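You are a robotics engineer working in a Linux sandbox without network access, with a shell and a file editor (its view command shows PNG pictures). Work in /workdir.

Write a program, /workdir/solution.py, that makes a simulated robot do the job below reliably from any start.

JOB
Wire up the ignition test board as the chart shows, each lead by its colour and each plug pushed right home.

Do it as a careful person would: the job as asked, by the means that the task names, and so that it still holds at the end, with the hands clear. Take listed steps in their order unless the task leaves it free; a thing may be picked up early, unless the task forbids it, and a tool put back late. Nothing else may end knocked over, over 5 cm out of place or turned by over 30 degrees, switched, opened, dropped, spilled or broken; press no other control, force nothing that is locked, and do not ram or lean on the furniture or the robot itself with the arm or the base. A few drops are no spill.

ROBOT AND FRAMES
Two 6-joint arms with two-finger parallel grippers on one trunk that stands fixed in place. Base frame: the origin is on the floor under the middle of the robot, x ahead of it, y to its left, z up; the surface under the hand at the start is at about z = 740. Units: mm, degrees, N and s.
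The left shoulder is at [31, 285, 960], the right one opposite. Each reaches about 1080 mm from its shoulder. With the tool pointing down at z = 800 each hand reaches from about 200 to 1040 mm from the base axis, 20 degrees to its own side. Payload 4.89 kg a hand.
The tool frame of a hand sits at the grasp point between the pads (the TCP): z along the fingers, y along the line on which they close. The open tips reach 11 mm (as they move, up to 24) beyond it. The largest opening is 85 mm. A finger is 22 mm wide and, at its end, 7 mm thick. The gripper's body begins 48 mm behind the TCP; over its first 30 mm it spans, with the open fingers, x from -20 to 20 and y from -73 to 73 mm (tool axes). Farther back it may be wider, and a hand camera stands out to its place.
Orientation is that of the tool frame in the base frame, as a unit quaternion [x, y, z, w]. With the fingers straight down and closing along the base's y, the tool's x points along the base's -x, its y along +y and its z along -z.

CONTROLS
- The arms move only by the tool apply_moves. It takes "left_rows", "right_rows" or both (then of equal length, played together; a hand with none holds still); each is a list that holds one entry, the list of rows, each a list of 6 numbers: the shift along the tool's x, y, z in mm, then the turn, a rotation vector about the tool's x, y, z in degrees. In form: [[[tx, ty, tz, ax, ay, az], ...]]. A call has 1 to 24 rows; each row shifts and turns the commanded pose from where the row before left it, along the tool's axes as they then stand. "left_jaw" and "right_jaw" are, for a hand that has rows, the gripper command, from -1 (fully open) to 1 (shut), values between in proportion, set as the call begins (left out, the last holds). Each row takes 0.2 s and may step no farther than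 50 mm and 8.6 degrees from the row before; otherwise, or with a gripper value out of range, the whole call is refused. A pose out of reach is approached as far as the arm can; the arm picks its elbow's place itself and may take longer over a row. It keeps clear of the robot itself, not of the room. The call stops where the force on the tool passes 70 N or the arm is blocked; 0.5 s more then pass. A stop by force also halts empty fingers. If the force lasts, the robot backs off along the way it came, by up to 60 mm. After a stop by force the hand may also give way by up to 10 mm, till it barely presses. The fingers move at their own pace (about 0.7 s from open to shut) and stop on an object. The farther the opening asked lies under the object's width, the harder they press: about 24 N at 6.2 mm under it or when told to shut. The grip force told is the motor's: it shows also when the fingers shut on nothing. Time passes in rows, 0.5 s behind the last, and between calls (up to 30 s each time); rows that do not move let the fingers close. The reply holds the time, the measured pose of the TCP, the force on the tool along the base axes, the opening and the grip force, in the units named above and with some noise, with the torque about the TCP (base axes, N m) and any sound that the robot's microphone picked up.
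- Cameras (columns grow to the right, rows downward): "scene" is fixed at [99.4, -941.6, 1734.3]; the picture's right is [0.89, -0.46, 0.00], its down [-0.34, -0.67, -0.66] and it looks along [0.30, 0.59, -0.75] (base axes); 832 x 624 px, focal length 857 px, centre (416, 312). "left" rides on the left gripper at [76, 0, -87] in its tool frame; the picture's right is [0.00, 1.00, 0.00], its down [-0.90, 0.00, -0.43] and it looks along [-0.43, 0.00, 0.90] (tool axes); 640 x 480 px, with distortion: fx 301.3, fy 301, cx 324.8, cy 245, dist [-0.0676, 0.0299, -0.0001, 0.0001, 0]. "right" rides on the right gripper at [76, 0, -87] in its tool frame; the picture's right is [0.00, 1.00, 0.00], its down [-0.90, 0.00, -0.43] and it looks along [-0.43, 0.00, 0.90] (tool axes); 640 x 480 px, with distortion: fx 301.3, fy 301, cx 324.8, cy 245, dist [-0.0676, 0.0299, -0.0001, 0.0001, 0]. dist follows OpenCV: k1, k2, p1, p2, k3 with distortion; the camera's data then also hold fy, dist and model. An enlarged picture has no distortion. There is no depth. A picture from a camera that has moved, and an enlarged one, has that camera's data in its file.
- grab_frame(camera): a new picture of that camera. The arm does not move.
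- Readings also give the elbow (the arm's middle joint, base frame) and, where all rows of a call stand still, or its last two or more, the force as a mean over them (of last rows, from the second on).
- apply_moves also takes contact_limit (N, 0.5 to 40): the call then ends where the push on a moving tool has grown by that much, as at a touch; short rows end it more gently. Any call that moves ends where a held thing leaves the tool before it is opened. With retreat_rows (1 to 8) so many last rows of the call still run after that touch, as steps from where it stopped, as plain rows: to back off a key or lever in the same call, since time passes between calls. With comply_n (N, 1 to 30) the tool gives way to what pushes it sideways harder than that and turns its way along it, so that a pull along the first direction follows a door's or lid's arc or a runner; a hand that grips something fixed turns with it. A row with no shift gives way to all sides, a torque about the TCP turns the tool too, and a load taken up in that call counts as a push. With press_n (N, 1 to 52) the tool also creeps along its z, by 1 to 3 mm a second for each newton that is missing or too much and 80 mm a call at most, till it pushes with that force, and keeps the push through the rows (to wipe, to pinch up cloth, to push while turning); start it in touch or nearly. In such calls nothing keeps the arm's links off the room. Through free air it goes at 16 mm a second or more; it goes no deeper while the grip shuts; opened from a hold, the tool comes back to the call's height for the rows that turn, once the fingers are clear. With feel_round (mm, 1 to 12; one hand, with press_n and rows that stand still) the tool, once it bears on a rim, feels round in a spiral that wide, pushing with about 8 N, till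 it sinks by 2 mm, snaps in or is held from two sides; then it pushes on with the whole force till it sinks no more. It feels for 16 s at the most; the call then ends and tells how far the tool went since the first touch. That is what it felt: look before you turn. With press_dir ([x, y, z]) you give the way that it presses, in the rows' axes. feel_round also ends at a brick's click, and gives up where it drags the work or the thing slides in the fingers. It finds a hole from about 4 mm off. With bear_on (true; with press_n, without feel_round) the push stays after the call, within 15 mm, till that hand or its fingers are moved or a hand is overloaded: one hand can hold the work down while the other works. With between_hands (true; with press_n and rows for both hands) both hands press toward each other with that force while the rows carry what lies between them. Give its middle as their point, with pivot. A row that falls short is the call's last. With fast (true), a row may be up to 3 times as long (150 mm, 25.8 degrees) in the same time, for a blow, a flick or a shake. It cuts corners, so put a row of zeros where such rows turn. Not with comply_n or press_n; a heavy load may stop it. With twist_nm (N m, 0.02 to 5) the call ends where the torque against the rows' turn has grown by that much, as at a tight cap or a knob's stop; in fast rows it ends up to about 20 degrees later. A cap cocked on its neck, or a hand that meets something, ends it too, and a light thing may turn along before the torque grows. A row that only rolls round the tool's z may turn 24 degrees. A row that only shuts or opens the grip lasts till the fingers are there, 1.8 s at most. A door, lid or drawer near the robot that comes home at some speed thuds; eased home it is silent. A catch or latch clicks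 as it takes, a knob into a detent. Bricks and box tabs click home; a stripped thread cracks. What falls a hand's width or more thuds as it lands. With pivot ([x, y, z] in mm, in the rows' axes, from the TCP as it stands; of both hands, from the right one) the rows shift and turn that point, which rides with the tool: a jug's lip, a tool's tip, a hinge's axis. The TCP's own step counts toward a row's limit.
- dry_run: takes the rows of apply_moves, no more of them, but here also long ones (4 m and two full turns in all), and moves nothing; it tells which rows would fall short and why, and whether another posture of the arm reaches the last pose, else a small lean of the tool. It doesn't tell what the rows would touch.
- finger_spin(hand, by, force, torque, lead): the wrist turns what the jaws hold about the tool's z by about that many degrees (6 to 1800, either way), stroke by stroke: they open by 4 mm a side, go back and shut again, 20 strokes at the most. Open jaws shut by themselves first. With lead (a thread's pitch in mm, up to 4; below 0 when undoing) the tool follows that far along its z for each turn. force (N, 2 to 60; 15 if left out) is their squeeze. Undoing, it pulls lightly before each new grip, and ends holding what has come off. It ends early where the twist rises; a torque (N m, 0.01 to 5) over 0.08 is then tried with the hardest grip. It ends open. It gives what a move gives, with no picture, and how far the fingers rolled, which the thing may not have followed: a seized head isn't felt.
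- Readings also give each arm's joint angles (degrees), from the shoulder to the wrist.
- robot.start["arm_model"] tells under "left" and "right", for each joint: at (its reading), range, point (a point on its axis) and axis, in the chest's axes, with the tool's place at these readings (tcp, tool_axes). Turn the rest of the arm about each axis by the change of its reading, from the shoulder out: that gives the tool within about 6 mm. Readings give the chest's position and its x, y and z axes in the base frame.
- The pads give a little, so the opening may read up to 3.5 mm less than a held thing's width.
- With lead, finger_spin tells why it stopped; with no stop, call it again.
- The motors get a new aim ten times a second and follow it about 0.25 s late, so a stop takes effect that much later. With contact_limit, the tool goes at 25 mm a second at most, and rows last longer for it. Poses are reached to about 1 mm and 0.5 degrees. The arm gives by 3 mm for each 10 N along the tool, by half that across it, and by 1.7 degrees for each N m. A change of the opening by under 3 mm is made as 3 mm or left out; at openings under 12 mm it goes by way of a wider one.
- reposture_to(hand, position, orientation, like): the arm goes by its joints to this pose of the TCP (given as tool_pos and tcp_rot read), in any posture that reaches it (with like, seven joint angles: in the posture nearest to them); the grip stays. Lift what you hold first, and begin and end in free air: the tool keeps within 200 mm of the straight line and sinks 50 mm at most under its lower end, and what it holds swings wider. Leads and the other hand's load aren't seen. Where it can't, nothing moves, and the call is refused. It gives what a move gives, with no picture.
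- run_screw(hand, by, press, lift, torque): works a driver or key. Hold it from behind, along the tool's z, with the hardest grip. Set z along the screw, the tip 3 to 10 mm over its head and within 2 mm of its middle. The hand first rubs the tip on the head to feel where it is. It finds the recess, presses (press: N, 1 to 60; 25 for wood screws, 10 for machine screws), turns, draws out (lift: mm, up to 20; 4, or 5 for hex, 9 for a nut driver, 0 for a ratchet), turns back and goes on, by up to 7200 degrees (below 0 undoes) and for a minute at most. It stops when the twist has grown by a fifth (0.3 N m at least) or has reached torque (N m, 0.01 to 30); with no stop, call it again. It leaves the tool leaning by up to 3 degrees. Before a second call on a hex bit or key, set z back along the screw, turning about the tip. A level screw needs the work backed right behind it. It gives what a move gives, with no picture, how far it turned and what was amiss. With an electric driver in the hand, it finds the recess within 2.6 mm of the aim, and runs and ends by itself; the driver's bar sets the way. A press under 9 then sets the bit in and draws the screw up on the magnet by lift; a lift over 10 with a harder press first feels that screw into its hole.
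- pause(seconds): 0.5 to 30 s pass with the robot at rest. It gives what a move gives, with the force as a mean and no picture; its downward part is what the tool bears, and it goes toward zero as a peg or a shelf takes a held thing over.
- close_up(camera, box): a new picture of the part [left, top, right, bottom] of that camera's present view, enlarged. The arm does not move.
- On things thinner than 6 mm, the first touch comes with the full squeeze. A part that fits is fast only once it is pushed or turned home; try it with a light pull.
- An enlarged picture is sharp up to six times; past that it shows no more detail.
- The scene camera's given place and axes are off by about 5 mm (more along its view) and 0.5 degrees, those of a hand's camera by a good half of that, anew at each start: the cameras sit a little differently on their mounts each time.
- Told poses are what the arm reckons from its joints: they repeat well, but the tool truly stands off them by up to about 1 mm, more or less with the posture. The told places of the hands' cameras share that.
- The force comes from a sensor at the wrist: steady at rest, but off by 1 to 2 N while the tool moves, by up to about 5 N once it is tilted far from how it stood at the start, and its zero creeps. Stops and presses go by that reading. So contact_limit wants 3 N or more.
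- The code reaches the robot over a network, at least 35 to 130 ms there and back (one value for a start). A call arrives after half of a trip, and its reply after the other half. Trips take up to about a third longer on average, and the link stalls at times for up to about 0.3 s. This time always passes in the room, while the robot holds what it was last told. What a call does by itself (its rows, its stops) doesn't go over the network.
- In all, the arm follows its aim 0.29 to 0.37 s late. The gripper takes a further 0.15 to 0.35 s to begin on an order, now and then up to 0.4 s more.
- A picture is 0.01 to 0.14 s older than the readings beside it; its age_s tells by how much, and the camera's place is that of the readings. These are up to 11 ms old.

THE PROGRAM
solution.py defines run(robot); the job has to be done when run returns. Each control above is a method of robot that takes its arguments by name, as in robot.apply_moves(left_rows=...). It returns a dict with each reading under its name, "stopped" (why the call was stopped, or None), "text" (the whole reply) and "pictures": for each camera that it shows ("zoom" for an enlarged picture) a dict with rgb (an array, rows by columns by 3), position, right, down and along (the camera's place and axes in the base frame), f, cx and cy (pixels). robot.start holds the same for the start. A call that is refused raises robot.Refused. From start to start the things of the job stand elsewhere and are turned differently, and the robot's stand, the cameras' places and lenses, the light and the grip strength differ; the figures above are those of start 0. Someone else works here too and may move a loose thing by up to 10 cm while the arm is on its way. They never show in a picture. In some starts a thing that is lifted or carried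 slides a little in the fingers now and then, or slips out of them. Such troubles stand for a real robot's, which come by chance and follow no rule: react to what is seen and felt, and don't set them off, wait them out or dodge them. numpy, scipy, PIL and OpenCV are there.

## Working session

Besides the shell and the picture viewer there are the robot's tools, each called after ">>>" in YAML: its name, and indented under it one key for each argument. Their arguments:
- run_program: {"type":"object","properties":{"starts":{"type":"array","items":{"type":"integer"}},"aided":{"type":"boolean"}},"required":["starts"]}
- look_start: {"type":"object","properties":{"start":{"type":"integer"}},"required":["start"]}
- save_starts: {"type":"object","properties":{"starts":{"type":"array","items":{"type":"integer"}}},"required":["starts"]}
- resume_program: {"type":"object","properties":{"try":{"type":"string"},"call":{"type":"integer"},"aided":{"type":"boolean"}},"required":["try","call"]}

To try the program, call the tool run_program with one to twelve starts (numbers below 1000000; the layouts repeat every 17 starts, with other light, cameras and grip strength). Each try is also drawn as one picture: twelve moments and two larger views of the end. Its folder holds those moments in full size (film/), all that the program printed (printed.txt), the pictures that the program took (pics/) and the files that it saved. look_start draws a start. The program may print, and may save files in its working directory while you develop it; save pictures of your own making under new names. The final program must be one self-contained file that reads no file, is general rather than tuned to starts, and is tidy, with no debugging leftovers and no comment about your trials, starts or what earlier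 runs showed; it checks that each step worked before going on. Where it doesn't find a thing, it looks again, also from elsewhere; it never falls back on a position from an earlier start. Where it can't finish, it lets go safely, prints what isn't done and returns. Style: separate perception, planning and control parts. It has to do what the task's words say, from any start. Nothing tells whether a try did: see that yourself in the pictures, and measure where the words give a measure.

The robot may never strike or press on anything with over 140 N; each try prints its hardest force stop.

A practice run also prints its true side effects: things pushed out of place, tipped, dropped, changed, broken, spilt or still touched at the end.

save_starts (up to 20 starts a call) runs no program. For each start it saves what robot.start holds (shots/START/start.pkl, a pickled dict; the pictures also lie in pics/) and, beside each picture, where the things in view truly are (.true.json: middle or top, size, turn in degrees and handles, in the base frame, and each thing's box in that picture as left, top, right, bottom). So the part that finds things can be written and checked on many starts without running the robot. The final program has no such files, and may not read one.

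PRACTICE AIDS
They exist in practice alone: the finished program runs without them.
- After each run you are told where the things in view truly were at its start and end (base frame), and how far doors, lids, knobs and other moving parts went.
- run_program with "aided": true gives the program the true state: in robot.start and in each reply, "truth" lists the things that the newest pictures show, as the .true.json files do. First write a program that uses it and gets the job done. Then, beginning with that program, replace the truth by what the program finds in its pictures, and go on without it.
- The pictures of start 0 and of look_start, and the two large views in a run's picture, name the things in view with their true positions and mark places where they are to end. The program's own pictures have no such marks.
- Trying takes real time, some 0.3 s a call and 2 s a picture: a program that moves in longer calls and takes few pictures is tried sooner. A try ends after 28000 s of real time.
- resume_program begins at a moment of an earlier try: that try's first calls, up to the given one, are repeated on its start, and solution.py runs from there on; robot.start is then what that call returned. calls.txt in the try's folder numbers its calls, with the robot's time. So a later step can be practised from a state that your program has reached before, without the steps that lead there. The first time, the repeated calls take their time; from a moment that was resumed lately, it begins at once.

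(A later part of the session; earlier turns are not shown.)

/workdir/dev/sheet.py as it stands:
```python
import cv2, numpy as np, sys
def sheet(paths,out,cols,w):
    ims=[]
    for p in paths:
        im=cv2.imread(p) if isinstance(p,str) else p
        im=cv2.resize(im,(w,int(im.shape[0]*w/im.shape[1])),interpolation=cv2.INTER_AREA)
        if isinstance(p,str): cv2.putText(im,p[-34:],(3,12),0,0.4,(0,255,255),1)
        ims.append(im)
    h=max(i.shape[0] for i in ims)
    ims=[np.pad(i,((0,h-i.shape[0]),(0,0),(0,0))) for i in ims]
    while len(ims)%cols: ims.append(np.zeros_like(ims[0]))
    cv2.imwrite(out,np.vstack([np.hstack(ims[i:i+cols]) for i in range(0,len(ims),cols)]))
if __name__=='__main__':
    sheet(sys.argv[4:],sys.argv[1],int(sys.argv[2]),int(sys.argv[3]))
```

View /workdir/dev/s1.png

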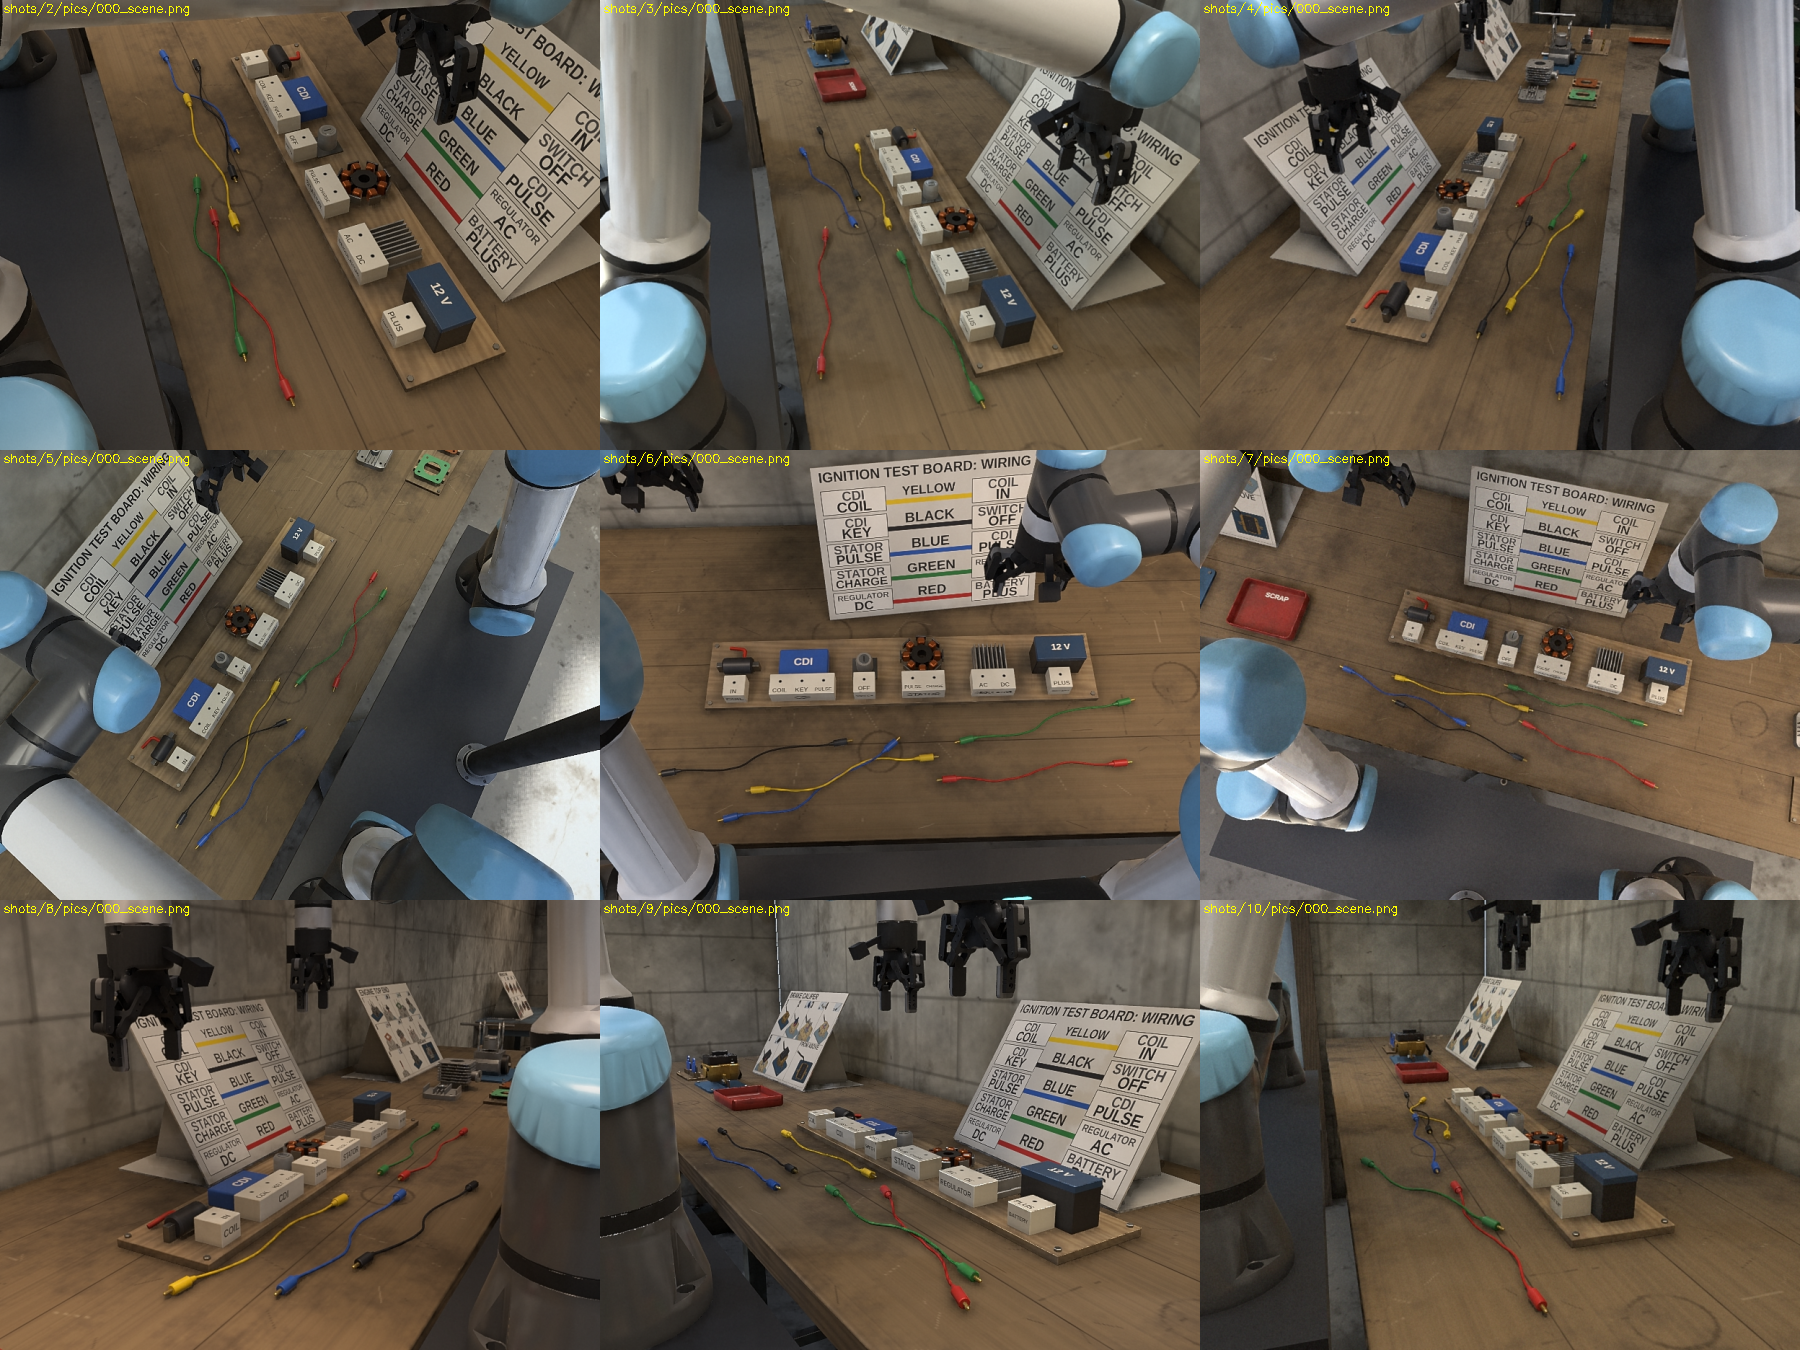

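View /workdir/dev/s2.png

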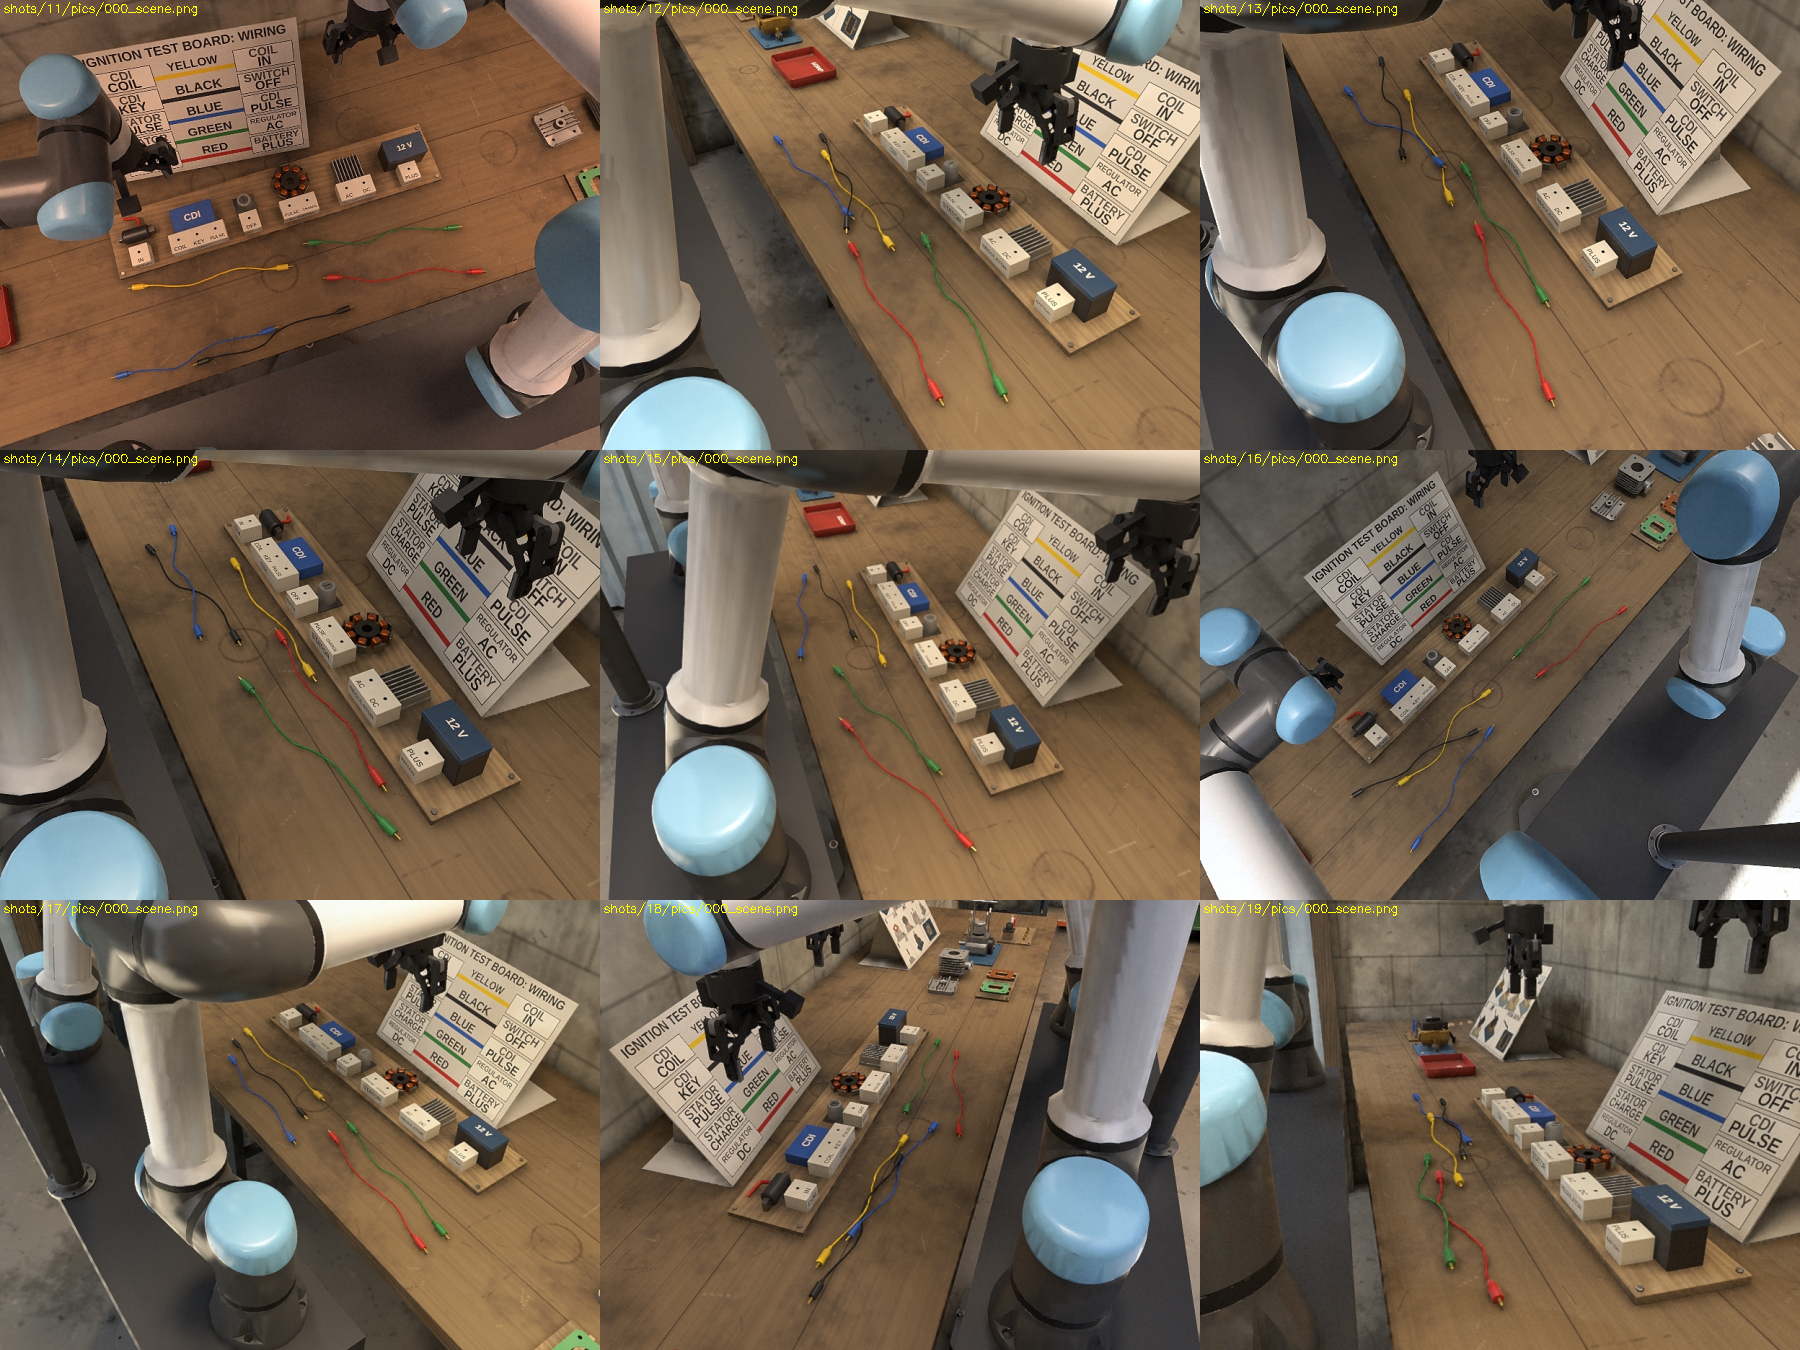

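```bash
cd /workdir; cat > dev/base0.py <<'E'
import numpy as np, cv2, pickle, time
from scipy.spatial.transform import Rotation as Rot
def unit(v):
    v=np.asarray(v,float); return v/np.linalg.norm(v)
class R0:
    def __init__(s,robot):
        s.r=robot; s.last=robot.start; s.cmd={h:s.pose(h) for h in('left','right')}; s.n=0
    def pose(s,h):
        return np.array(s.last[h+'_tool_pos'],float),Rot.from_quat(s.last[h+'_tcp_rot']).as_matrix()
    def rows(s,h,p,R,step=45,ang=8):
        p0,R0_=s.cmd[h]
        rv=Rot.from_matrix(R0_.T@R).as_rotvec()
        n=int(max(1,np.ceil(np.linalg.norm(p-p0)/step),np.ceil(np.degrees(np.linalg.norm(rv))/ang)))
        out=[]
        for i in range(n):
            Ri=R0_@Rot.from_rotvec(rv*i/n).as_matrix()
            out.append(list(map(float,np.r_[Ri.T@(p-p0)/n,np.degrees(rv)/n])))
        return out
    def go(s,h,p,R=None,jaw=None,step=45,ang=8,**kw):
        p=np.array(p,float); R=s.cmd[h][1] if R is None else R
        rows=s.rows(h,p,R,step,ang)
        for i in range(0,len(rows),24):
            a={h+'_rows':[rows[i:i+24]]}
            if jaw is not None:a[h+'_jaw']=jaw
            t=time.time()
            s.last=s.r.apply_moves(**a,**kw)
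        s.cmd[h]=(p,R)
        pp,RR=s.pose(h)
        print(h,'t',s.last['time_s'],'pos',pp,'err',np.round(pp-p,1),round(np.degrees(Rot.from_matrix(RR.T@R).magnitude()),2),'F',s.last[h+'_ft_force'],'open',s.last[h+'_opening'],s.last[h+'_grip_force'],'stop',s.last['stopped'],list(s.last.get('pictures',{})),s.last[h+'_joint angles'])
        if s.last['stopped']: s.cmd[h]=(pp,RR)
        return s.last
    def pic(s,c,box=None):
        r=s.r.grab_frame(camera=c) if box is None else s.r.close_up(camera=c,box=box)
        return r
DOWN=np.array([[-1,0,0],[0,1,0],[0,0,-1.]])
def tool(d,a):
    d=unit(d);Z=np.array([0,0,1.]);a=np.radians(a)
    z=np.sin(a)*d-np.cos(a)*Z; x=np.cos(a)*d+np.sin(a)*Z
    return np.c_[x,np.cross(z,x),z]
E
cat dev/base0.py - > solution.py <<'E'
def run(robot):
    b=R0(robot)
    r=b.go('right',[520,-330,1050])
    print(r['text']); print(list(r))
    for y in (200,80,-40):
        b.go('left',[600,y,900],DOWN)
        r=b.pic('left')
        r=b.pic('left',[160,40,480,280])
    print(r['text']); print({k:v for k,v in r['pictures']['zoom'].items() if k!='rgb'},r['pictures']['zoom']['rgb'].shape)
    b.go('left',[520,330,1050])
    for y in (-100,-220,-340):
        b.go('right',[590,y,900],DOWN)
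        r=b.pic('right')
        r=b.pic('right',[160,40,480,280])
    b.go('right',[450,-139,830],DOWN)
    b.pic('right')
    b.pic('right',[240,100,400,220])
    for j in (-0.5,0,0.3,0.5,0.7,1):
        b.go('right',[450,-139,830],DOWN,jaw=j)
        b.go('right',[450,-139,830],DOWN,jaw=j)
    b.pic('right')
    print(robot.dry_run(right_rows=[[[0,0,0,0,0,170]]])['text'])
    print(robot.dry_run(right_rows=[[[0,0,0,0,0,-170]]]))
E
```

```text
(no output)
```

>>> run_program:
  starts: [0]
  aided: true

```text
start 0: the program ran to its end; ended at 29 s after 38 calls; force stops 0; side effects: none; picture: runs/003_start0/film.png
truly, at the start (base frame, mm): yellow lead middle [470.0, 137.0, 742.0]; yellow plug middle [470.0, 297.0, 746.0], turned 180.0 degrees; yellow plug middle [469.0, -23.0, 746.0], turned 180.0 degrees; black lead middle [412.0, 112.0, 742.0]; black plug middle [420.0, 271.0, 746.0], turned 177.0 degrees; black plug middle [404.0, -48.0, 746.0], turned 177.0 degrees; blue lead middle [359.0, 59.0, 742.0]; blue plug middle [379.0, 218.0, 746.0], turned 173.0 degrees; blue plug middle [340.0, -99.0, 746.0], turned 173.0 degrees; green lead middle [447.0, -297.0, 742.0]; green plug middle [466.0, -138.0, 746.0], turned 173.0 degrees; green plug middle [428.0, -456.0, 746.0], turned 173.0 degrees; red lead middle [396.0, -298.0, 742.0]; red plug middle [416.0, -139.0, 746.0], turned 173.0 degrees; red plug middle [375.0, -456.0, 746.0], turned 173.0 degrees; wiring chart middle [818.0, -119.0, 873.0], turned -94.0 degrees
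truly, at the end (base frame, mm): yellow lead middle [470.0, 137.0, 742.0]; yellow plug middle [469.0, -23.0, 746.0], turned 180.0 degrees; black lead middle [412.0, 112.0, 742.0]; black plug middle [404.0, -48.0, 746.0], turned 177.0 degrees; blue lead middle [359.0, 59.0, 742.0]; blue plug middle [340.0, -99.0, 746.0], turned 173.0 degrees; green lead middle [447.0, -297.0, 742.0]; green plug middle [466.0, -138.0, 746.0], turned 173.0 degrees; green plug middle [428.0, -456.0, 746.0], turned 173.0 degrees; red lead middle [396.0, -298.0, 742.0]; red plug middle [416.0, -139.0, 746.0], turned 173.0 degrees; red plug middle [375.0, -456.0, 746.0], turned 173.0 degrees; wiring chart middle [818.0, -119.0, 873.0], turned -94.0 degrees; scrap tray middle [545.0, 625.0, 754.0], turned -90.0 degrees
 row is in reach': '', 'truth': [{'name': 'yellow lead', 'centre': [470.0, 137.0, 742.0], 'corners': [[470.0, 272.0, 746.0], [469.0, 2.0, 746.0], [469.0, 2.0, 746.0], [470.0, 272.0, 746.0]], 'top_z': 746.0}, {'name': 'yellow plug', 'centre': [470.0, 297.0, 746.0], 'size': [12.0, 12.0, 36.0], 'yaw': 180.0, 'tilt': 90, 'foot_top_z': [740.0, 752.0]}, {'name': 'yellow plug', 'centre': [469.0, -23.0, 746.0], 'size': [12.0, 12.0, 36.0], 'yaw': 180.0, 'tilt': 90, 'foot_top_z': [740.0, 752.0]}, {'name': 'black lead', 'centre': [412.0, 112.0, 742.0], 'corners': [[419.0, 246.0, 746.0], [405.0, -23.0, 746.0], [405.0, -23.0, 746.0], [419.0, 246.0, 746.0]], 'top_z': 746.0}, {'name': 'black plug', 'centre': [420.0, 271.0, 746.0], 'size': [12.0, 12.0, 36.0], 'yaw': 177.0, 'tilt': 90, 'foot_top_z': [740.0, 752.0]}, {'name': 'black plug', 'centre': [404.0, -48.0, 746.0], 'size': [12.0, 12.0, 36.0], 'yaw': 177.0, 'tilt': 90, 'foot_top_z': [740.0, 752.0]}, {'name': 'blue lead', 'centre': [359.0,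 59.0, 742.0], 'corners': [[343.0, -75.0, 746.0], [343.0, -75.0, 746.0], [376.0, 193.0, 746.0], [376.0, 193.0, 746.0]], 'top_z': 746.0}, {'name': 'blue plug', 'centre': [379.0, 218.0, 746.0], 'size': [12.0, 12.0, 36.0], 'yaw': 173.0, 'tilt': 90, 'foot_top_z': [740.0, 752.0]}, {'name': 'blue plug', 'centre': [340.0, -99.0, 746.0], 'size': [12.0, 12.0, 36.0], 'yaw': 173.0, 'tilt': 90, 'foot_top_z': [740.0, 752.0]}, {'name': 'green lead', 'centre': [447.0, -297.0, 742.0], 'corners': [[431.0, -431.0, 746.0], [431.0, -431.0, 746.0], [463.0, -163.0, 746.0], [463.0, -163.0, 746.0]], 'top_z': 746.0}, {'name': 'green plug', 'centre': [466.0, -138.0, 746.0], 'size': [12.0, 12.0, 36.0], 'yaw': 173.0, 'tilt': 90, 'foot_top_z': [740.0, 752.0]}, {'name': 'green plug', 'centre': [428.0, -456.0, 746.0], 'size': [12.0, 12.0, 36.0], 'yaw': 173.0, 'tilt': 90, 'foot_top_z': [740.0, 752.0]}, {'name': 'red lead', 'centre': [396.0, -298.0, 742.0], 'corners': [[378.0, -432.0, 746.0], [378.0, -432.0, 746.0], [413.0, -164.0, 746.0], [413.0, -164.0, 746.0]], 'top_z': 746.0}, {'name': 'red plug', 'centre': [416.0, -139.0, 746.0], 'size': [12.0, 12.0, 36.0], 'yaw': 173.0, 'tilt': 90, 'foot_top_z': [740.0, 752.0]}, {'name': 'red plug', 'centre': [375.0, -456.0, 746.0], 'size': [12.0, 12.0, 36.0], 'yaw': 173.0, 'tilt': 90, 'foot_top_z': [740.0, 752.0]}, {'name': 'wiring chart', 'centre': [818.0, -119.0, 873.0], 'size': [420.0, 193.0, 265.0], 'yaw': -94.0, 'tilt': 0, 'foot_top_z': [740.0, 1005.0]}], 'pictures': {}}
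```

```bash
cd /workdir; ls runs/003_start0 runs/003_start0/pics; cut -c1-420 runs/003_start0/printed.txt; cat runs/003_start0/calls.txt | cut -c1-200 | head -20
```

```text
runs/003_start0:
calls.txt
film
film.png
pics
printed.txt
solution.py

runs/003_start0/pics:
000_left.json
000_left.png
000_right.json
000_right.png
000_scene.json
000_scene.png
003_left.json
003_left.png
004_zoom.json
004_zoom.png
006_left.json
006_left.png
007_zoom.json
007_zoom.png
010_left.json
010_left.png
011_zoom.json
011_zoom.png
015_right.json
015_right.png
016_zoom.json
016_zoom.png
018_right.json
018_right.png
019_zoom.json
019_zoom.png
021_right.json
021_right.png
022_zoom.json
022_zoom.png
024_right.json
024_right.png
026_zoom.json
026_zoom.png
041_right.json
041_right.png
right t 1.3 pos [ 520.1 -330.7 1050.6] err [ 0.1 -0.7  0.6] 0.23 F [-0.5, 0.5, -0.6] open 85.0 0.0 stop None [] [-5.8, -4.4, 0.0, 107.8, 103.5, 89.8, -5.8]
time_s: 1.3
left_tool_pos: [612.1, 164.8, 1005.2]
left_tcp_rot: [0.0, 1.0, 0.0, 0.0]
left_ft_force: [0.2, -0.2, 0.4]
left_moment: [0.03, 0.03, 0.0]
left_opening: 85.0
left_grip_force: 0.1
left_joint angles: [12.0, 16.4, 0.0, 91.5, 107.9, 89.9, 12.1]
left_elbow: [175.9, 388.0, 1367.9]
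right_tool_pos: [520.1, -330.7, 1050.6]
right_tcp_rot: [0.0, 1.0, 0.002, 0.0]
right_ft_force: [-0.5, 0.5, -0.6]
right_moment: [-0.09, -0.07, -0.01]
right_opening: 85.0
right_grip_force: 0.0
right_joint angles: [-5.8, -4.4, 0.0, 107.8, 103.5, 89.8, -5.8]
right_elbow: [28.0, -410.0, 1384.2]
right joints allow a turn about the tool's z of: [180.0, -170.0]
chest position: [-0.0, 0.1, 960.2]
chest axes: [[1.0, -0.0001, 0.0], [0.0001, 1.0, 0.0], [0.0, 0.0, 1.0]]
['stopped', 'text', 'time_s', 'left_tool_pos', 'left_tcp_rot', 'left_ft_force', 'left_moment', 'left_opening', 'left_grip_force', 'left_joint angles', 'left_elbow', 'right_tool_pos', 'right_tcp_rot', 'right_ft_force', 'right_moment', 'right_opening', 'right_grip_force', 'right_joint angles', 'right_elbow', "right joints allow a turn about the tool's z of", 'chest position', 'chest axes', 'truth', 'pictures']
left t 2.6 pos [599.7 199.5 899.5] err [-0.3 -0.5 -0.5] 0.16 F [-0.3, -0.3, 0.4] open 85.0 0.1 stop None [] [8.9, 19.6, 0.0, 104.4, 123.9, 89.9, 8.9]
left t 4.2 pos [599.5  80.2 899.4] err [-0.5  0.2 -0.6] 0.11 F [0.0, -0.3, -0.5] open 85.0 0.0 stop None [] [20.1, 26.0, 0.0, 94.6, 120.6, 90.0, 20.1]
left t 5.8 pos [599.1 -40.2 899.8] err [-0.9 -0.2 -0.2] 0.11 F [0.1, -0.2, 0.0] open 85.0 0.2 stop None [] [29.6, 34.7, 0.0, 80.6, 115.2, 90.0, 29.6]
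1.93 times; it has an f, cx and cy of its own
{'position': array([521.6, -40.5, 986.5]), 'right': array([-0.0017,  1.    , -0.    ]), 'down': array([0.9032, 0.0016, 0.4293]), 'along': array([ 4.293e-01,  7.000e-04, -9.032e-01]), 'f': 581.5, 'cx': 329.7, 'cy': 410.7, 'age_s': 0.021} (480, 640, 3)
left t 8.8 pos [ 519.7  329.8 1050.2] err [-0.3 -0.2  0.2] 0.26 F [0.1, -0.5, -0.4] open 85.0 0.1 stop None [] [-5.7, -4.5, 0.0, 108.0, 103.6, 89.8, -5.6]
right t 10.9 pos [589.3 -99.3 900. ] err [-0.7  0.7  0. ] 0.26 F [-0.5, 0.4, -0.7] open 85.0 0.2 stop None [] [18.8, 23.8, 0.0, 97.9, 121.6, 90.2, 18.8]
right t 12.3 pos [ 590.1 -220.   900.3] err [0.1 0.  0.3] 0.23 F [0.2, 1.0, 0.5] open 85.0 0.1 stop None [] [6.9, 17.5, 0.0, 107.2, 124.7, 89.8, 6.9]
right t 13.8 pos [ 589.5 -340.   900. ] err [-0.5  0.   0. ] 0.23 F [0.3, 1.2, 0.2] open 85.0 0.1 stop None [] [-6.0, 13.8, 0.0, 112.2, 126.0, 89.8, -6.0]
right t 15.9 pos [ 449.2 -138.8  829.8] err [-0.8  0.2 -0.2] 0.26 F [-0.1, 0.6, -0.5] open 85.0 0.0 stop None [] [19.7, 14.8, 0.0, 125.0, 139.7, 90.2, 19.7]
right t 17.3 pos [ 449.5 -139.1  829.9] err [-0.5 -0.1 -0.1] 0.0 F [0.1, 0.0, -0.6] open 64.0 0.1 stop None [] [19.6, 14.7, 0.0, 125.0, 139.7, 90.0, 19.6]
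right t 18.2 pos [ 449.5 -139.1  829.9] err [-0.5 -0.1 -0.1] 0.0 F [0.1, 0.2, -0.6] open 64.0 0.0 stop None [] [19.6, 14.7, 0.0, 125.0, 139.7, 90.0, 19.6]
right t 19.5 pos [ 449.5 -139.1  829.9] err [-0.5 -0.1 -0.1] 0.0 F [-0.4, 0.1, -0.9] open 42.1 0.0 stop None [] [19.6, 14.7, 0.0, 125.0, 139.7, 90.0, 19.6]
right t 20.4 pos [ 449.5 -139.1  829.9] err [-0.5 -0.1 -0.1] 0.0 F [-0.1, 0.3, -0.6] open 42.1 0.0 stop None [] [19.6, 14.7, 0.0, 125.0, 139.7, 90.0, 19.6]
right t 21.7 pos [ 449.5 -139.1  829.9] err [-0.5 -0.1 -0.1] 0.0 F [0.1, 0.4, -0.4] open 30.0 0.1 stop None [] [19.6, 14.7, 0.0, 125.0, 139.7, 90.0, 19.6]
right t 22.6 pos [ 449.5 -139.1  829.9] err [-0.5 -0.1 -0.1] 0.0 F [-0.3, 0.3, -0.8] open 30.0 0.1 stop None [] [19.6, 14.7, 0.0, 125.0, 139.7, 90.0, 19.6]
right t 23.9 pos [ 449.5 -139.1  829.9] err [-0.5 -0.1 -0.1] 0.0 F [0.0, 0.5, -0.6] open 21.1 0.0 stop None [] [19.6, 14.7, 0.0, 125.0, 139.7, 90.0, 19.6]
right t 24.8 pos [ 449.5 -139.1  829.9] err [-0.5 -0.1 -0.1] 0.0 F [0.2, 0.4, -0.4] open 21.1 0.0 stop None [] [19.6, 14.7, 0.0, 125.0, 139.7, 90.0, 19.6]
right t 26.1 pos [ 449.5 -139.1  829.9] err [-0.5 -0.1 -0.1] 0.0 F [0.1, 0.1, -0.7] open 13.3 0.0 stop None [] [19.6, 14.7, 0.0, 125.0, 139.7, 90.0, 19.6]
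right t 27.0 pos [ 449.5 -139.1  829.9] err [-0.5 -0.1 -0.1] 0.0 F [0.1, 0.4, -0.4] open 13.3 0.0 stop None [] [19.6, 14.7, 0.0, 125.0, 139.7, 90.0, 19.6]
right t 28.3 pos [ 449.5 -139.1  829.9] err [-0.5 -0.1 -0.1] 0.0 F [0.0, 0.0, -0.7] open 0.0 18.3 stop None [] [19.6, 14.7, 0.0, 125.0, 139.7, 90.0, 19.6]
right t 29.2 pos [ 449.5 -139.1  829.9] err [-0.5 -0.1 -0.1] 0.0 F [-0.2, 0.2, -0.7] open 0.0 18.6 stop None [] [19.6, 14.7, 0.0, 125.0, 139.7, 90.0, 19.6]
right hand would fall short: row 1 (row 1: joint 6 at its end (1 is at the shoulder); short by 1.0 mm and 14.0 degrees; another posture of the arm reaches the last pose)
{'stopped': None, 'text': 'every row is in reach', 'every row is in reach': '', 'truth': [{'name': 'yellow lead', 'centre': [470.0, 137.0, 742.0], 'corners': [[470.0, 272.0, 746.0], [469.0, 2.0, 746.0], [469.0, 2.0, 746.0], [470.0, 272.0, 746.0]], 'top_z': 746.0}, {'name': 'yellow plug', 'centre': [470.0, 297.0, 746.0], 'size': [12.0, 12.0, 36.0], 'yaw': 180.0, 'tilt': 90, 'foot_top_z': [740.0, 752.0]}, {'name': 'yel
1 1.3 s apply_moves
2 2.6 s apply_moves
3 2.7 s grab_frame
4 2.8 s close_up
5 4.2 s apply_moves
6 4.3 s grab_frame
7 4.4 s close_up
8 5.8 s apply_moves
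9 5.9 s grab_frame
10 6.0 s close_up
11 8.8 s apply_moves
12 10.9 s apply_moves
13 10.9 s grab_frame
14 11.0 s close_up
15 12.3 s apply_moves
16 12.4 s grab_frame
17 12.5 s close_up
18 13.8 s apply_moves
19 13.9 s grab_frame
20 14.0 s close_up
```

```bash
cd /workdir; P=runs/003_start0/pics; python3 dev/sheet.py dev/s1.png 3 640 $P/003_left.png $P/004_zoom.png $P/019_zoom.png $P/024_right.png $P/026_zoom.png $P/041_right.png
```

```text
(no output)
```

View /workdir/dev/s1.png

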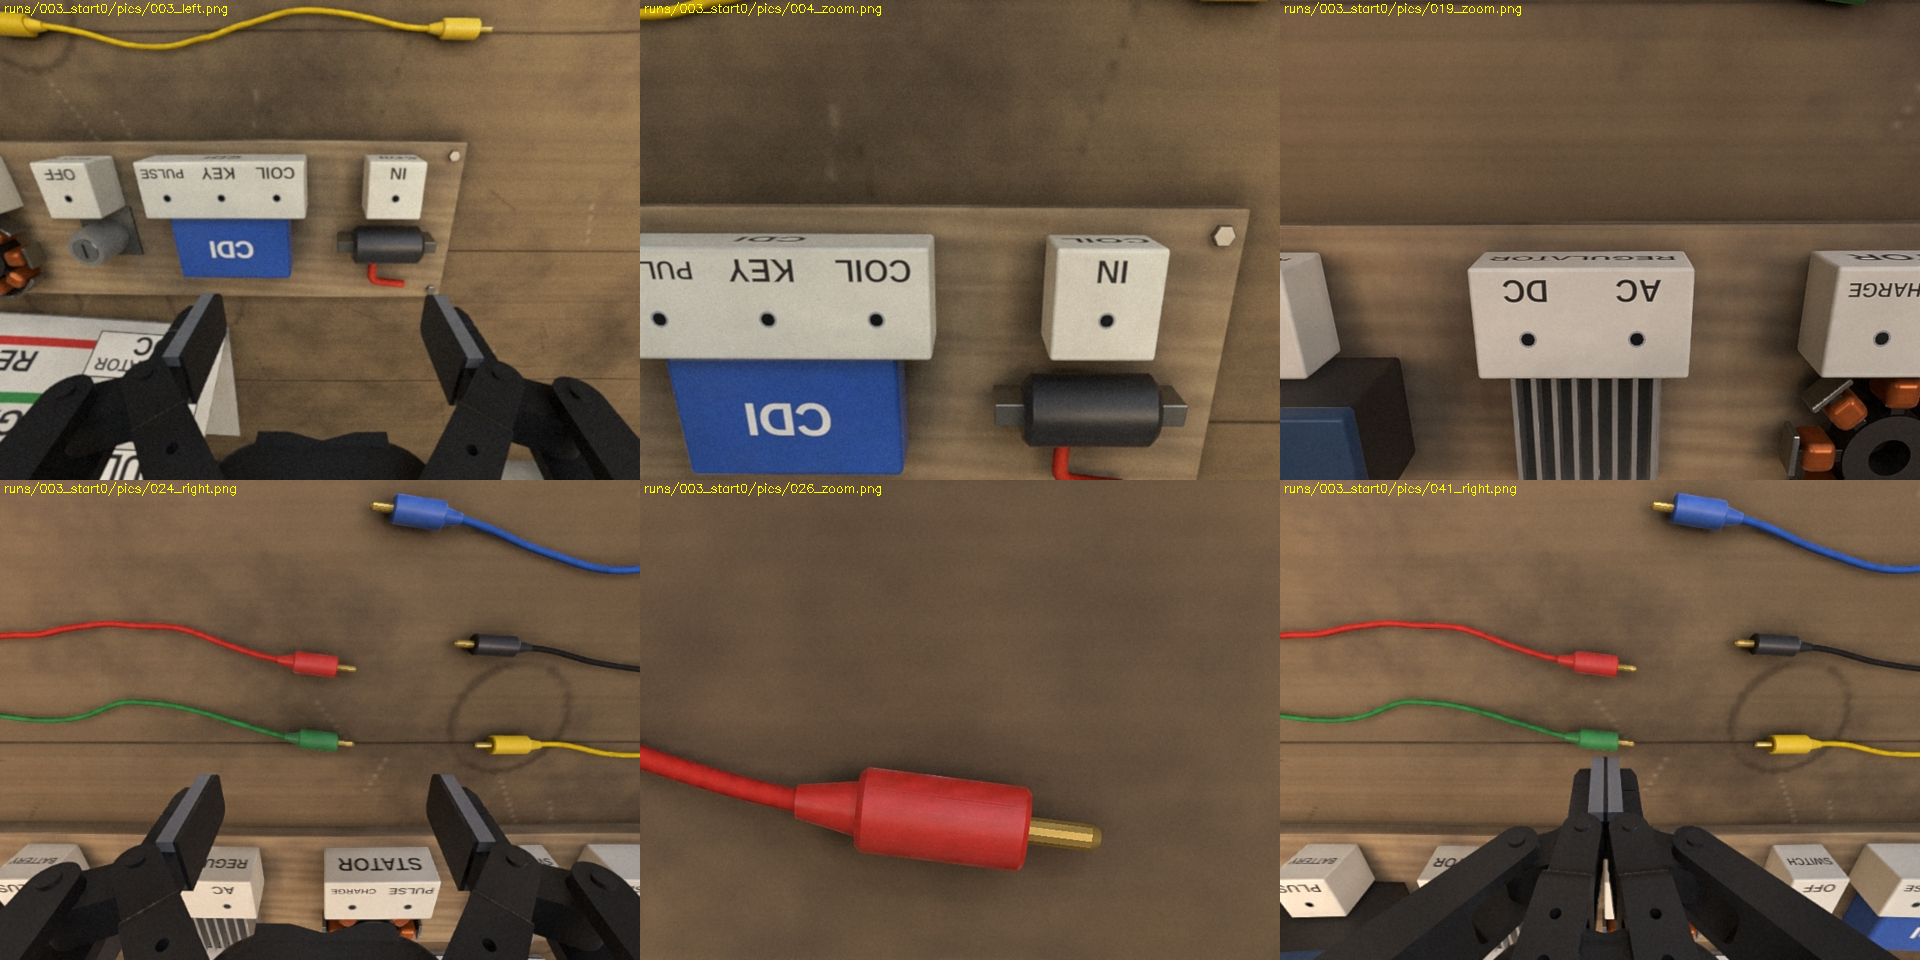

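```bash
cd /workdir; cat > dev/cam.py <<'E'
import json,cv2,numpy as np
def load(p):
    d=json.load(open(p.replace('.png','.json')))
    d={k:(np.array(v,float) if isinstance(v,list) else v) for k,v in d.items()}
    d['rgb']=cv2.imread(p)[:,:,::-1].copy()
    return d
def K(c): return np.array([[c['f'],0,c['cx']],[0,c.get('fy',c['f']),c['cy']],[0,0,1]])
def rays(c,uv):
    uv=np.asarray(uv,float).reshape(-1,1,2)
    n=cv2.undistortPointsIter(uv,K(c),c.get('dist',np.zeros(5)),None,None,(3,30,1e-9)).reshape(-1,2) if hasattr(cv2,'undistortPointsIter') else cv2.undistortPoints(uv,K(c),c.get('dist',np.zeros(5))).reshape(-1,2)
    d=n[:,:1]*c['right']+n[:,1:]*c['down']+c['along']
    return d/np.linalg.norm(d,axis=1,keepdims=True)
def onz(c,uv,z):
    d=rays(c,uv); return c['position']+d*((z-c['position'][2])/d[:,2:])
def proj(c,P):
    q=(np.asarray(P,float).reshape(-1,3)-c['position'])@np.c_[c['right'],c['down'],c['along']]
    return cv2.projectPoints(q,np.zeros(3),np.zeros(3),K(c),c.get('dist',np.zeros(5)))[0].reshape(-1,2)
def tri(obs):
    A=np.zeros((3,3));b=np.zeros(3)
    for c,uv in obs:
        d=rays(c,uv)[0];M=np.eye(3)-np.outer(d,d);A+=M;b+=M@c['position']
    return np.linalg.solve(A,b)
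E
cd dev; python3 - <<'E'
from cam import *
print(cv2.__version__)
P='../runs/003_start0/pics/'
import glob
allp=[]
for n in ['003_left','004_zoom','006_left','007_zoom','010_left','011_zoom','015_right','016_zoom','018_right','019_zoom','021_right','022_zoom','024_right']:
    c=load(P+n+'.png'); g=c['rgb'].astype(float).mean(2)
    bg=cv2.morphologyEx(g,cv2.MORPH_CLOSE,np.ones((25,25)))
    m=((g<0.5*bg)&(bg>140)).astype(np.uint8)
    N,L,S,C=cv2.connectedComponentsWithStats(m)
    for i in range(1,N):
        x,y,w,h,a=S[i]
        if a>20 and 0.7<w/h<1.4 and a>0.68*w*h and w<25:
            allp.append((n,c,C[i],onz(c,C[i],780)[0],a))
allp.sort(key=lambda t:-t[3][1])
gs=[]
for t in allp:
    for g in gs:
        if np.linalg.norm(g[0][3]-t[3])<9: g.append(t);break
    else: gs.append([t])
pts=[]
for g in gs:
    if len(g)<3: continue
    X=tri([(t[1],t[2]) for t in g]); pts.append(X)
    print(X.round(1),[(t[0],np.round(onz(t[1],t[2],X[2])[0]-X,1)[:2].tolist()) for t in g])
pts=np.array(pts); print(np.linalg.norm(pts[:,:2]-pts[0,:2],axis=1).round(1))
c=load(P+'026_zoom.png')
for nm,uv in dict(conestart=(155,321),back=(220,331),front=(389,351),tip=(461,358)).items(): print(nm,onz(c,uv,746).round(1))
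for nm,uv in dict(a=(300,297),b=(289,381),pa=(420,340),pb=(417,366),wa=(100,299),wb=(95,322),ca=(157,306),cb=(154,336),cc=(218,302),cd=(213,356)).items(): print(nm,onz(c,uv,746).round(1))
E
```

```text
4.12.0
[584.2 249.7 778. ] [('004_zoom', [-0.0, -0.0]), ('003_left', [-0.2, -0.0]), ('006_left', [0.3, 0.1])]
[584.1 164.4 778. ] [('004_zoom', [-0.1, 0.1]), ('003_left', [-0.4, -0.0]), ('007_zoom', [0.3, 0.1]), ('006_left', [0.1, -0.0])]
[583.1 124.9 780.3] [('015_right', [-1.3, 2.6]), ('003_left', [-0.2, 0.5]), ('004_zoom', [0.2, 0.4]), ('007_zoom', [0.6, -0.9]), ('010_left', [0.7, -1.9])]
[628.1 119.8 772.2] [('004_zoom', [-0.2, 0.1]), ('003_left', [-0.5, 0.0]), ('007_zoom', [0.3, -0.0]), ('010_left', [0.4, 0.1])]
[583.2  84.9 780.1] [('015_right', [-1.0, 2.3]), ('004_zoom', [-0.0, 0.7]), ('003_left', [-0.2, 0.6]), ('007_zoom', [0.5, -0.6]), ('006_left', [0.3, -0.7]), ('010_left', [0.5, -1.5])]
[582.9  10.4 780.7] [('018_right', [-1.1, 1.2]), ('016_zoom', [-0.4, 0.9]), ('003_left', [-0.1, 1.7]), ('015_right', [-0.4, 0.7]), ('007_zoom', [0.5, -0.1]), ('006_left', [0.3, -0.2]), ('010_left', [0.6, -1.4]), ('011_zoom', [0.6, -1.4])]
[582.8 -79.4 780.9] [('018_right', [-1.1, 0.5]), ('006_left', [0.3, 0.9]), ('016_zoom', [0.0, -0.0]), ('015_right', [-0.1, -0.1]), ('011_zoom', [0.5, -0.4]), ('010_left', [0.3, -0.6])]
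[ 582.6 -119.1  780.9] [('021_right', [-0.9, 0.5]), ('019_zoom', [-0.4, 0.2]), ('006_left', [0.3, 1.3]), ('018_right', [-0.6, -0.0]), ('011_zoom', [0.6, -0.1]), ('016_zoom', [0.3, -0.5]), ('010_left', [0.4, -0.3]), ('015_right', [0.2, -0.7])]
[ 582.8 -209.4  780.8] [('010_left', [0.2, 1.5]), ('021_right', [-0.7, 0.3]), ('019_zoom', [-0.1, -0.0]), ('018_right', [-0.3, -0.1]), ('016_zoom', [0.6, -0.7]), ('015_right', [0.4, -0.8])]
[ 582.8 -249.4  780.6] [('010_left', [0.2, 1.8]), ('022_zoom', [-0.3, 0.5]), ('021_right', [-0.5, 0.2]), ('019_zoom', [0.1, -0.4]), ('018_right', [-0.2, -0.6]), ('015_right', [0.8, -1.2])]
[ 582.5 -354.7  781.8] [('022_zoom', [-0.1, 0.1]), ('021_right', [-0.3, -0.1]), ('018_right', [0.4, -0.1])]
[  0.   85.2 124.8 137.  164.8 239.3 329.1 368.8 459.1 499.1 604.4]
conestart [[ 413.9 -165.6  746. ]]
back [[ 415.3 -156.3  746. ]]
front [[ 418.2 -131.7  746. ]]
tip [[ 419.2 -121.1  746. ]]
a [[ 410.4 -144.6  746. ]]
b [[ 422.7 -146.4  746. ]]
pa [[ 416.6 -127.2  746. ]]
pb [[ 420.4 -127.5  746. ]]
wa [[ 410.7 -173.3  746. ]]
wb [[ 414.  -174.3  746. ]]
ca [[ 411.7 -165.2  746. ]]
cb [[ 416.  -165.9  746. ]]
cc [[ 411.1 -156.4  746. ]]
cd [[ 419.  -157.5  746. ]]
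```

```bash
cd /workdir; cat dev/base0.py - > solution.py <<'E'
def look(b,h,P,half=35):
    r=b.pic(h); c=r['pictures'][h]
    q=(np.array(P,float)-c['position'])@np.c_[c['right'],c['down'],c['along']]
    u,v=c['cx']+c['f']*q[0]/q[2],c['cy']+c['f']*q[1]/q[2]; w=max(40,half*c['f']/q[2])
    r=b.pic(h,[int(u-w*4/3),int(v-w),int(u+w*4/3),int(v+w)])
    for t in r.get('truth',[]):
        if t['name']=='yellow plug': print('   ',t)
def run(robot):
    b=R0(robot); Z=np.array([0,0,1.])
    a=50; d=np.array([0,-1.,0]); c=np.array([469,-23,746.])
    b.go('right',[520,-330,1050])
    R=tool(d,a)
    corner=c-d*(18-7)-Z*6
    tcp=corner-24*R[:,2]+11*R[:,0]
    b.go('left',tcp+[0,0,120],R,jaw=0.35)
    b.go('left',tcp+[0,0,8],R)
    look(b,'left',c)
    r=b.go('left',tcp-[0,0,5],R,contact_limit=4,step=1)
    print('touch',np.array(r['left_tool_pos'])-tcp)
    print(robot.pause(seconds=0.5)['left_ft_force'])
    p=np.array(r['left_tool_pos'])+[0,0,1.5]
    b.go('left',p,R)
    r=b.go('left',p,R,jaw=1)
    r=b.go('left',p,R,jaw=1)
    p0,R0_=b.pose('left')
    tip=R0_.T@(c+18*d-p0); print('tip in tool',tip)
    look(b,'left',c)
    b.go('left',p+[0,0,80],R)
    look(b,'left',c+[0,0,80])
    R2=np.c_[-np.sin(np.radians(a))*np.array([1,0,0])-np.cos(np.radians(a))*Z,[0,1,0],np.cos(np.radians(a))*np.array([1,0,0])-np.sin(np.radians(a))*Z]
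    S=np.array([584.1,164.4,780])
    b.go('left',S+[-30,0,60]-R2@tip,R2)
    b.go('left',S+[0,0,8]-R2@tip,R2)
    b.go('left',S+[0,0,8]-R2@tip,R2)
    look(b,'left',S+[0,0,15])
    b.pic('scene')
    # side view
    Rs=tool([0,1,0],35)@Rot.from_euler('z',180,degrees=True).as_matrix()
    b.go('right',[584,-30,930],Rs)
    b.go('right',[584,40,870],Rs)
    look(b,'right',S+[0,0,20])
    for z in (3,1,-1,-3,-5,-7,-9,-11,-13,-15,-17,-19):
        r=b.go('left',S+[0,0,z]-R2@tip,R2)
        r=robot.pause(seconds=0.5); print(z,r['left_ft_force'],r['left_moment'],[l for l in r['text'].split('\n') if 'sound' in l or 'hear' in l])
        if z in(-3,-11,-19) or r['left_ft_force'][2]>30: look(b,'right',S+[0,0,20])
        if r['left_ft_force'][2]>30: break
    look(b,'left',S+[0,0,15])
    b.go('left',b.cmd['left'][0],R2,jaw=0.45)
    b.go('left',b.cmd['left'][0]-60*R2[:,2],R2)
    look(b,'left',S+[0,0,15])
    look(b,'right',S+[0,0,20])
    b.pic('scene')
E
```

```text
(no output)
```

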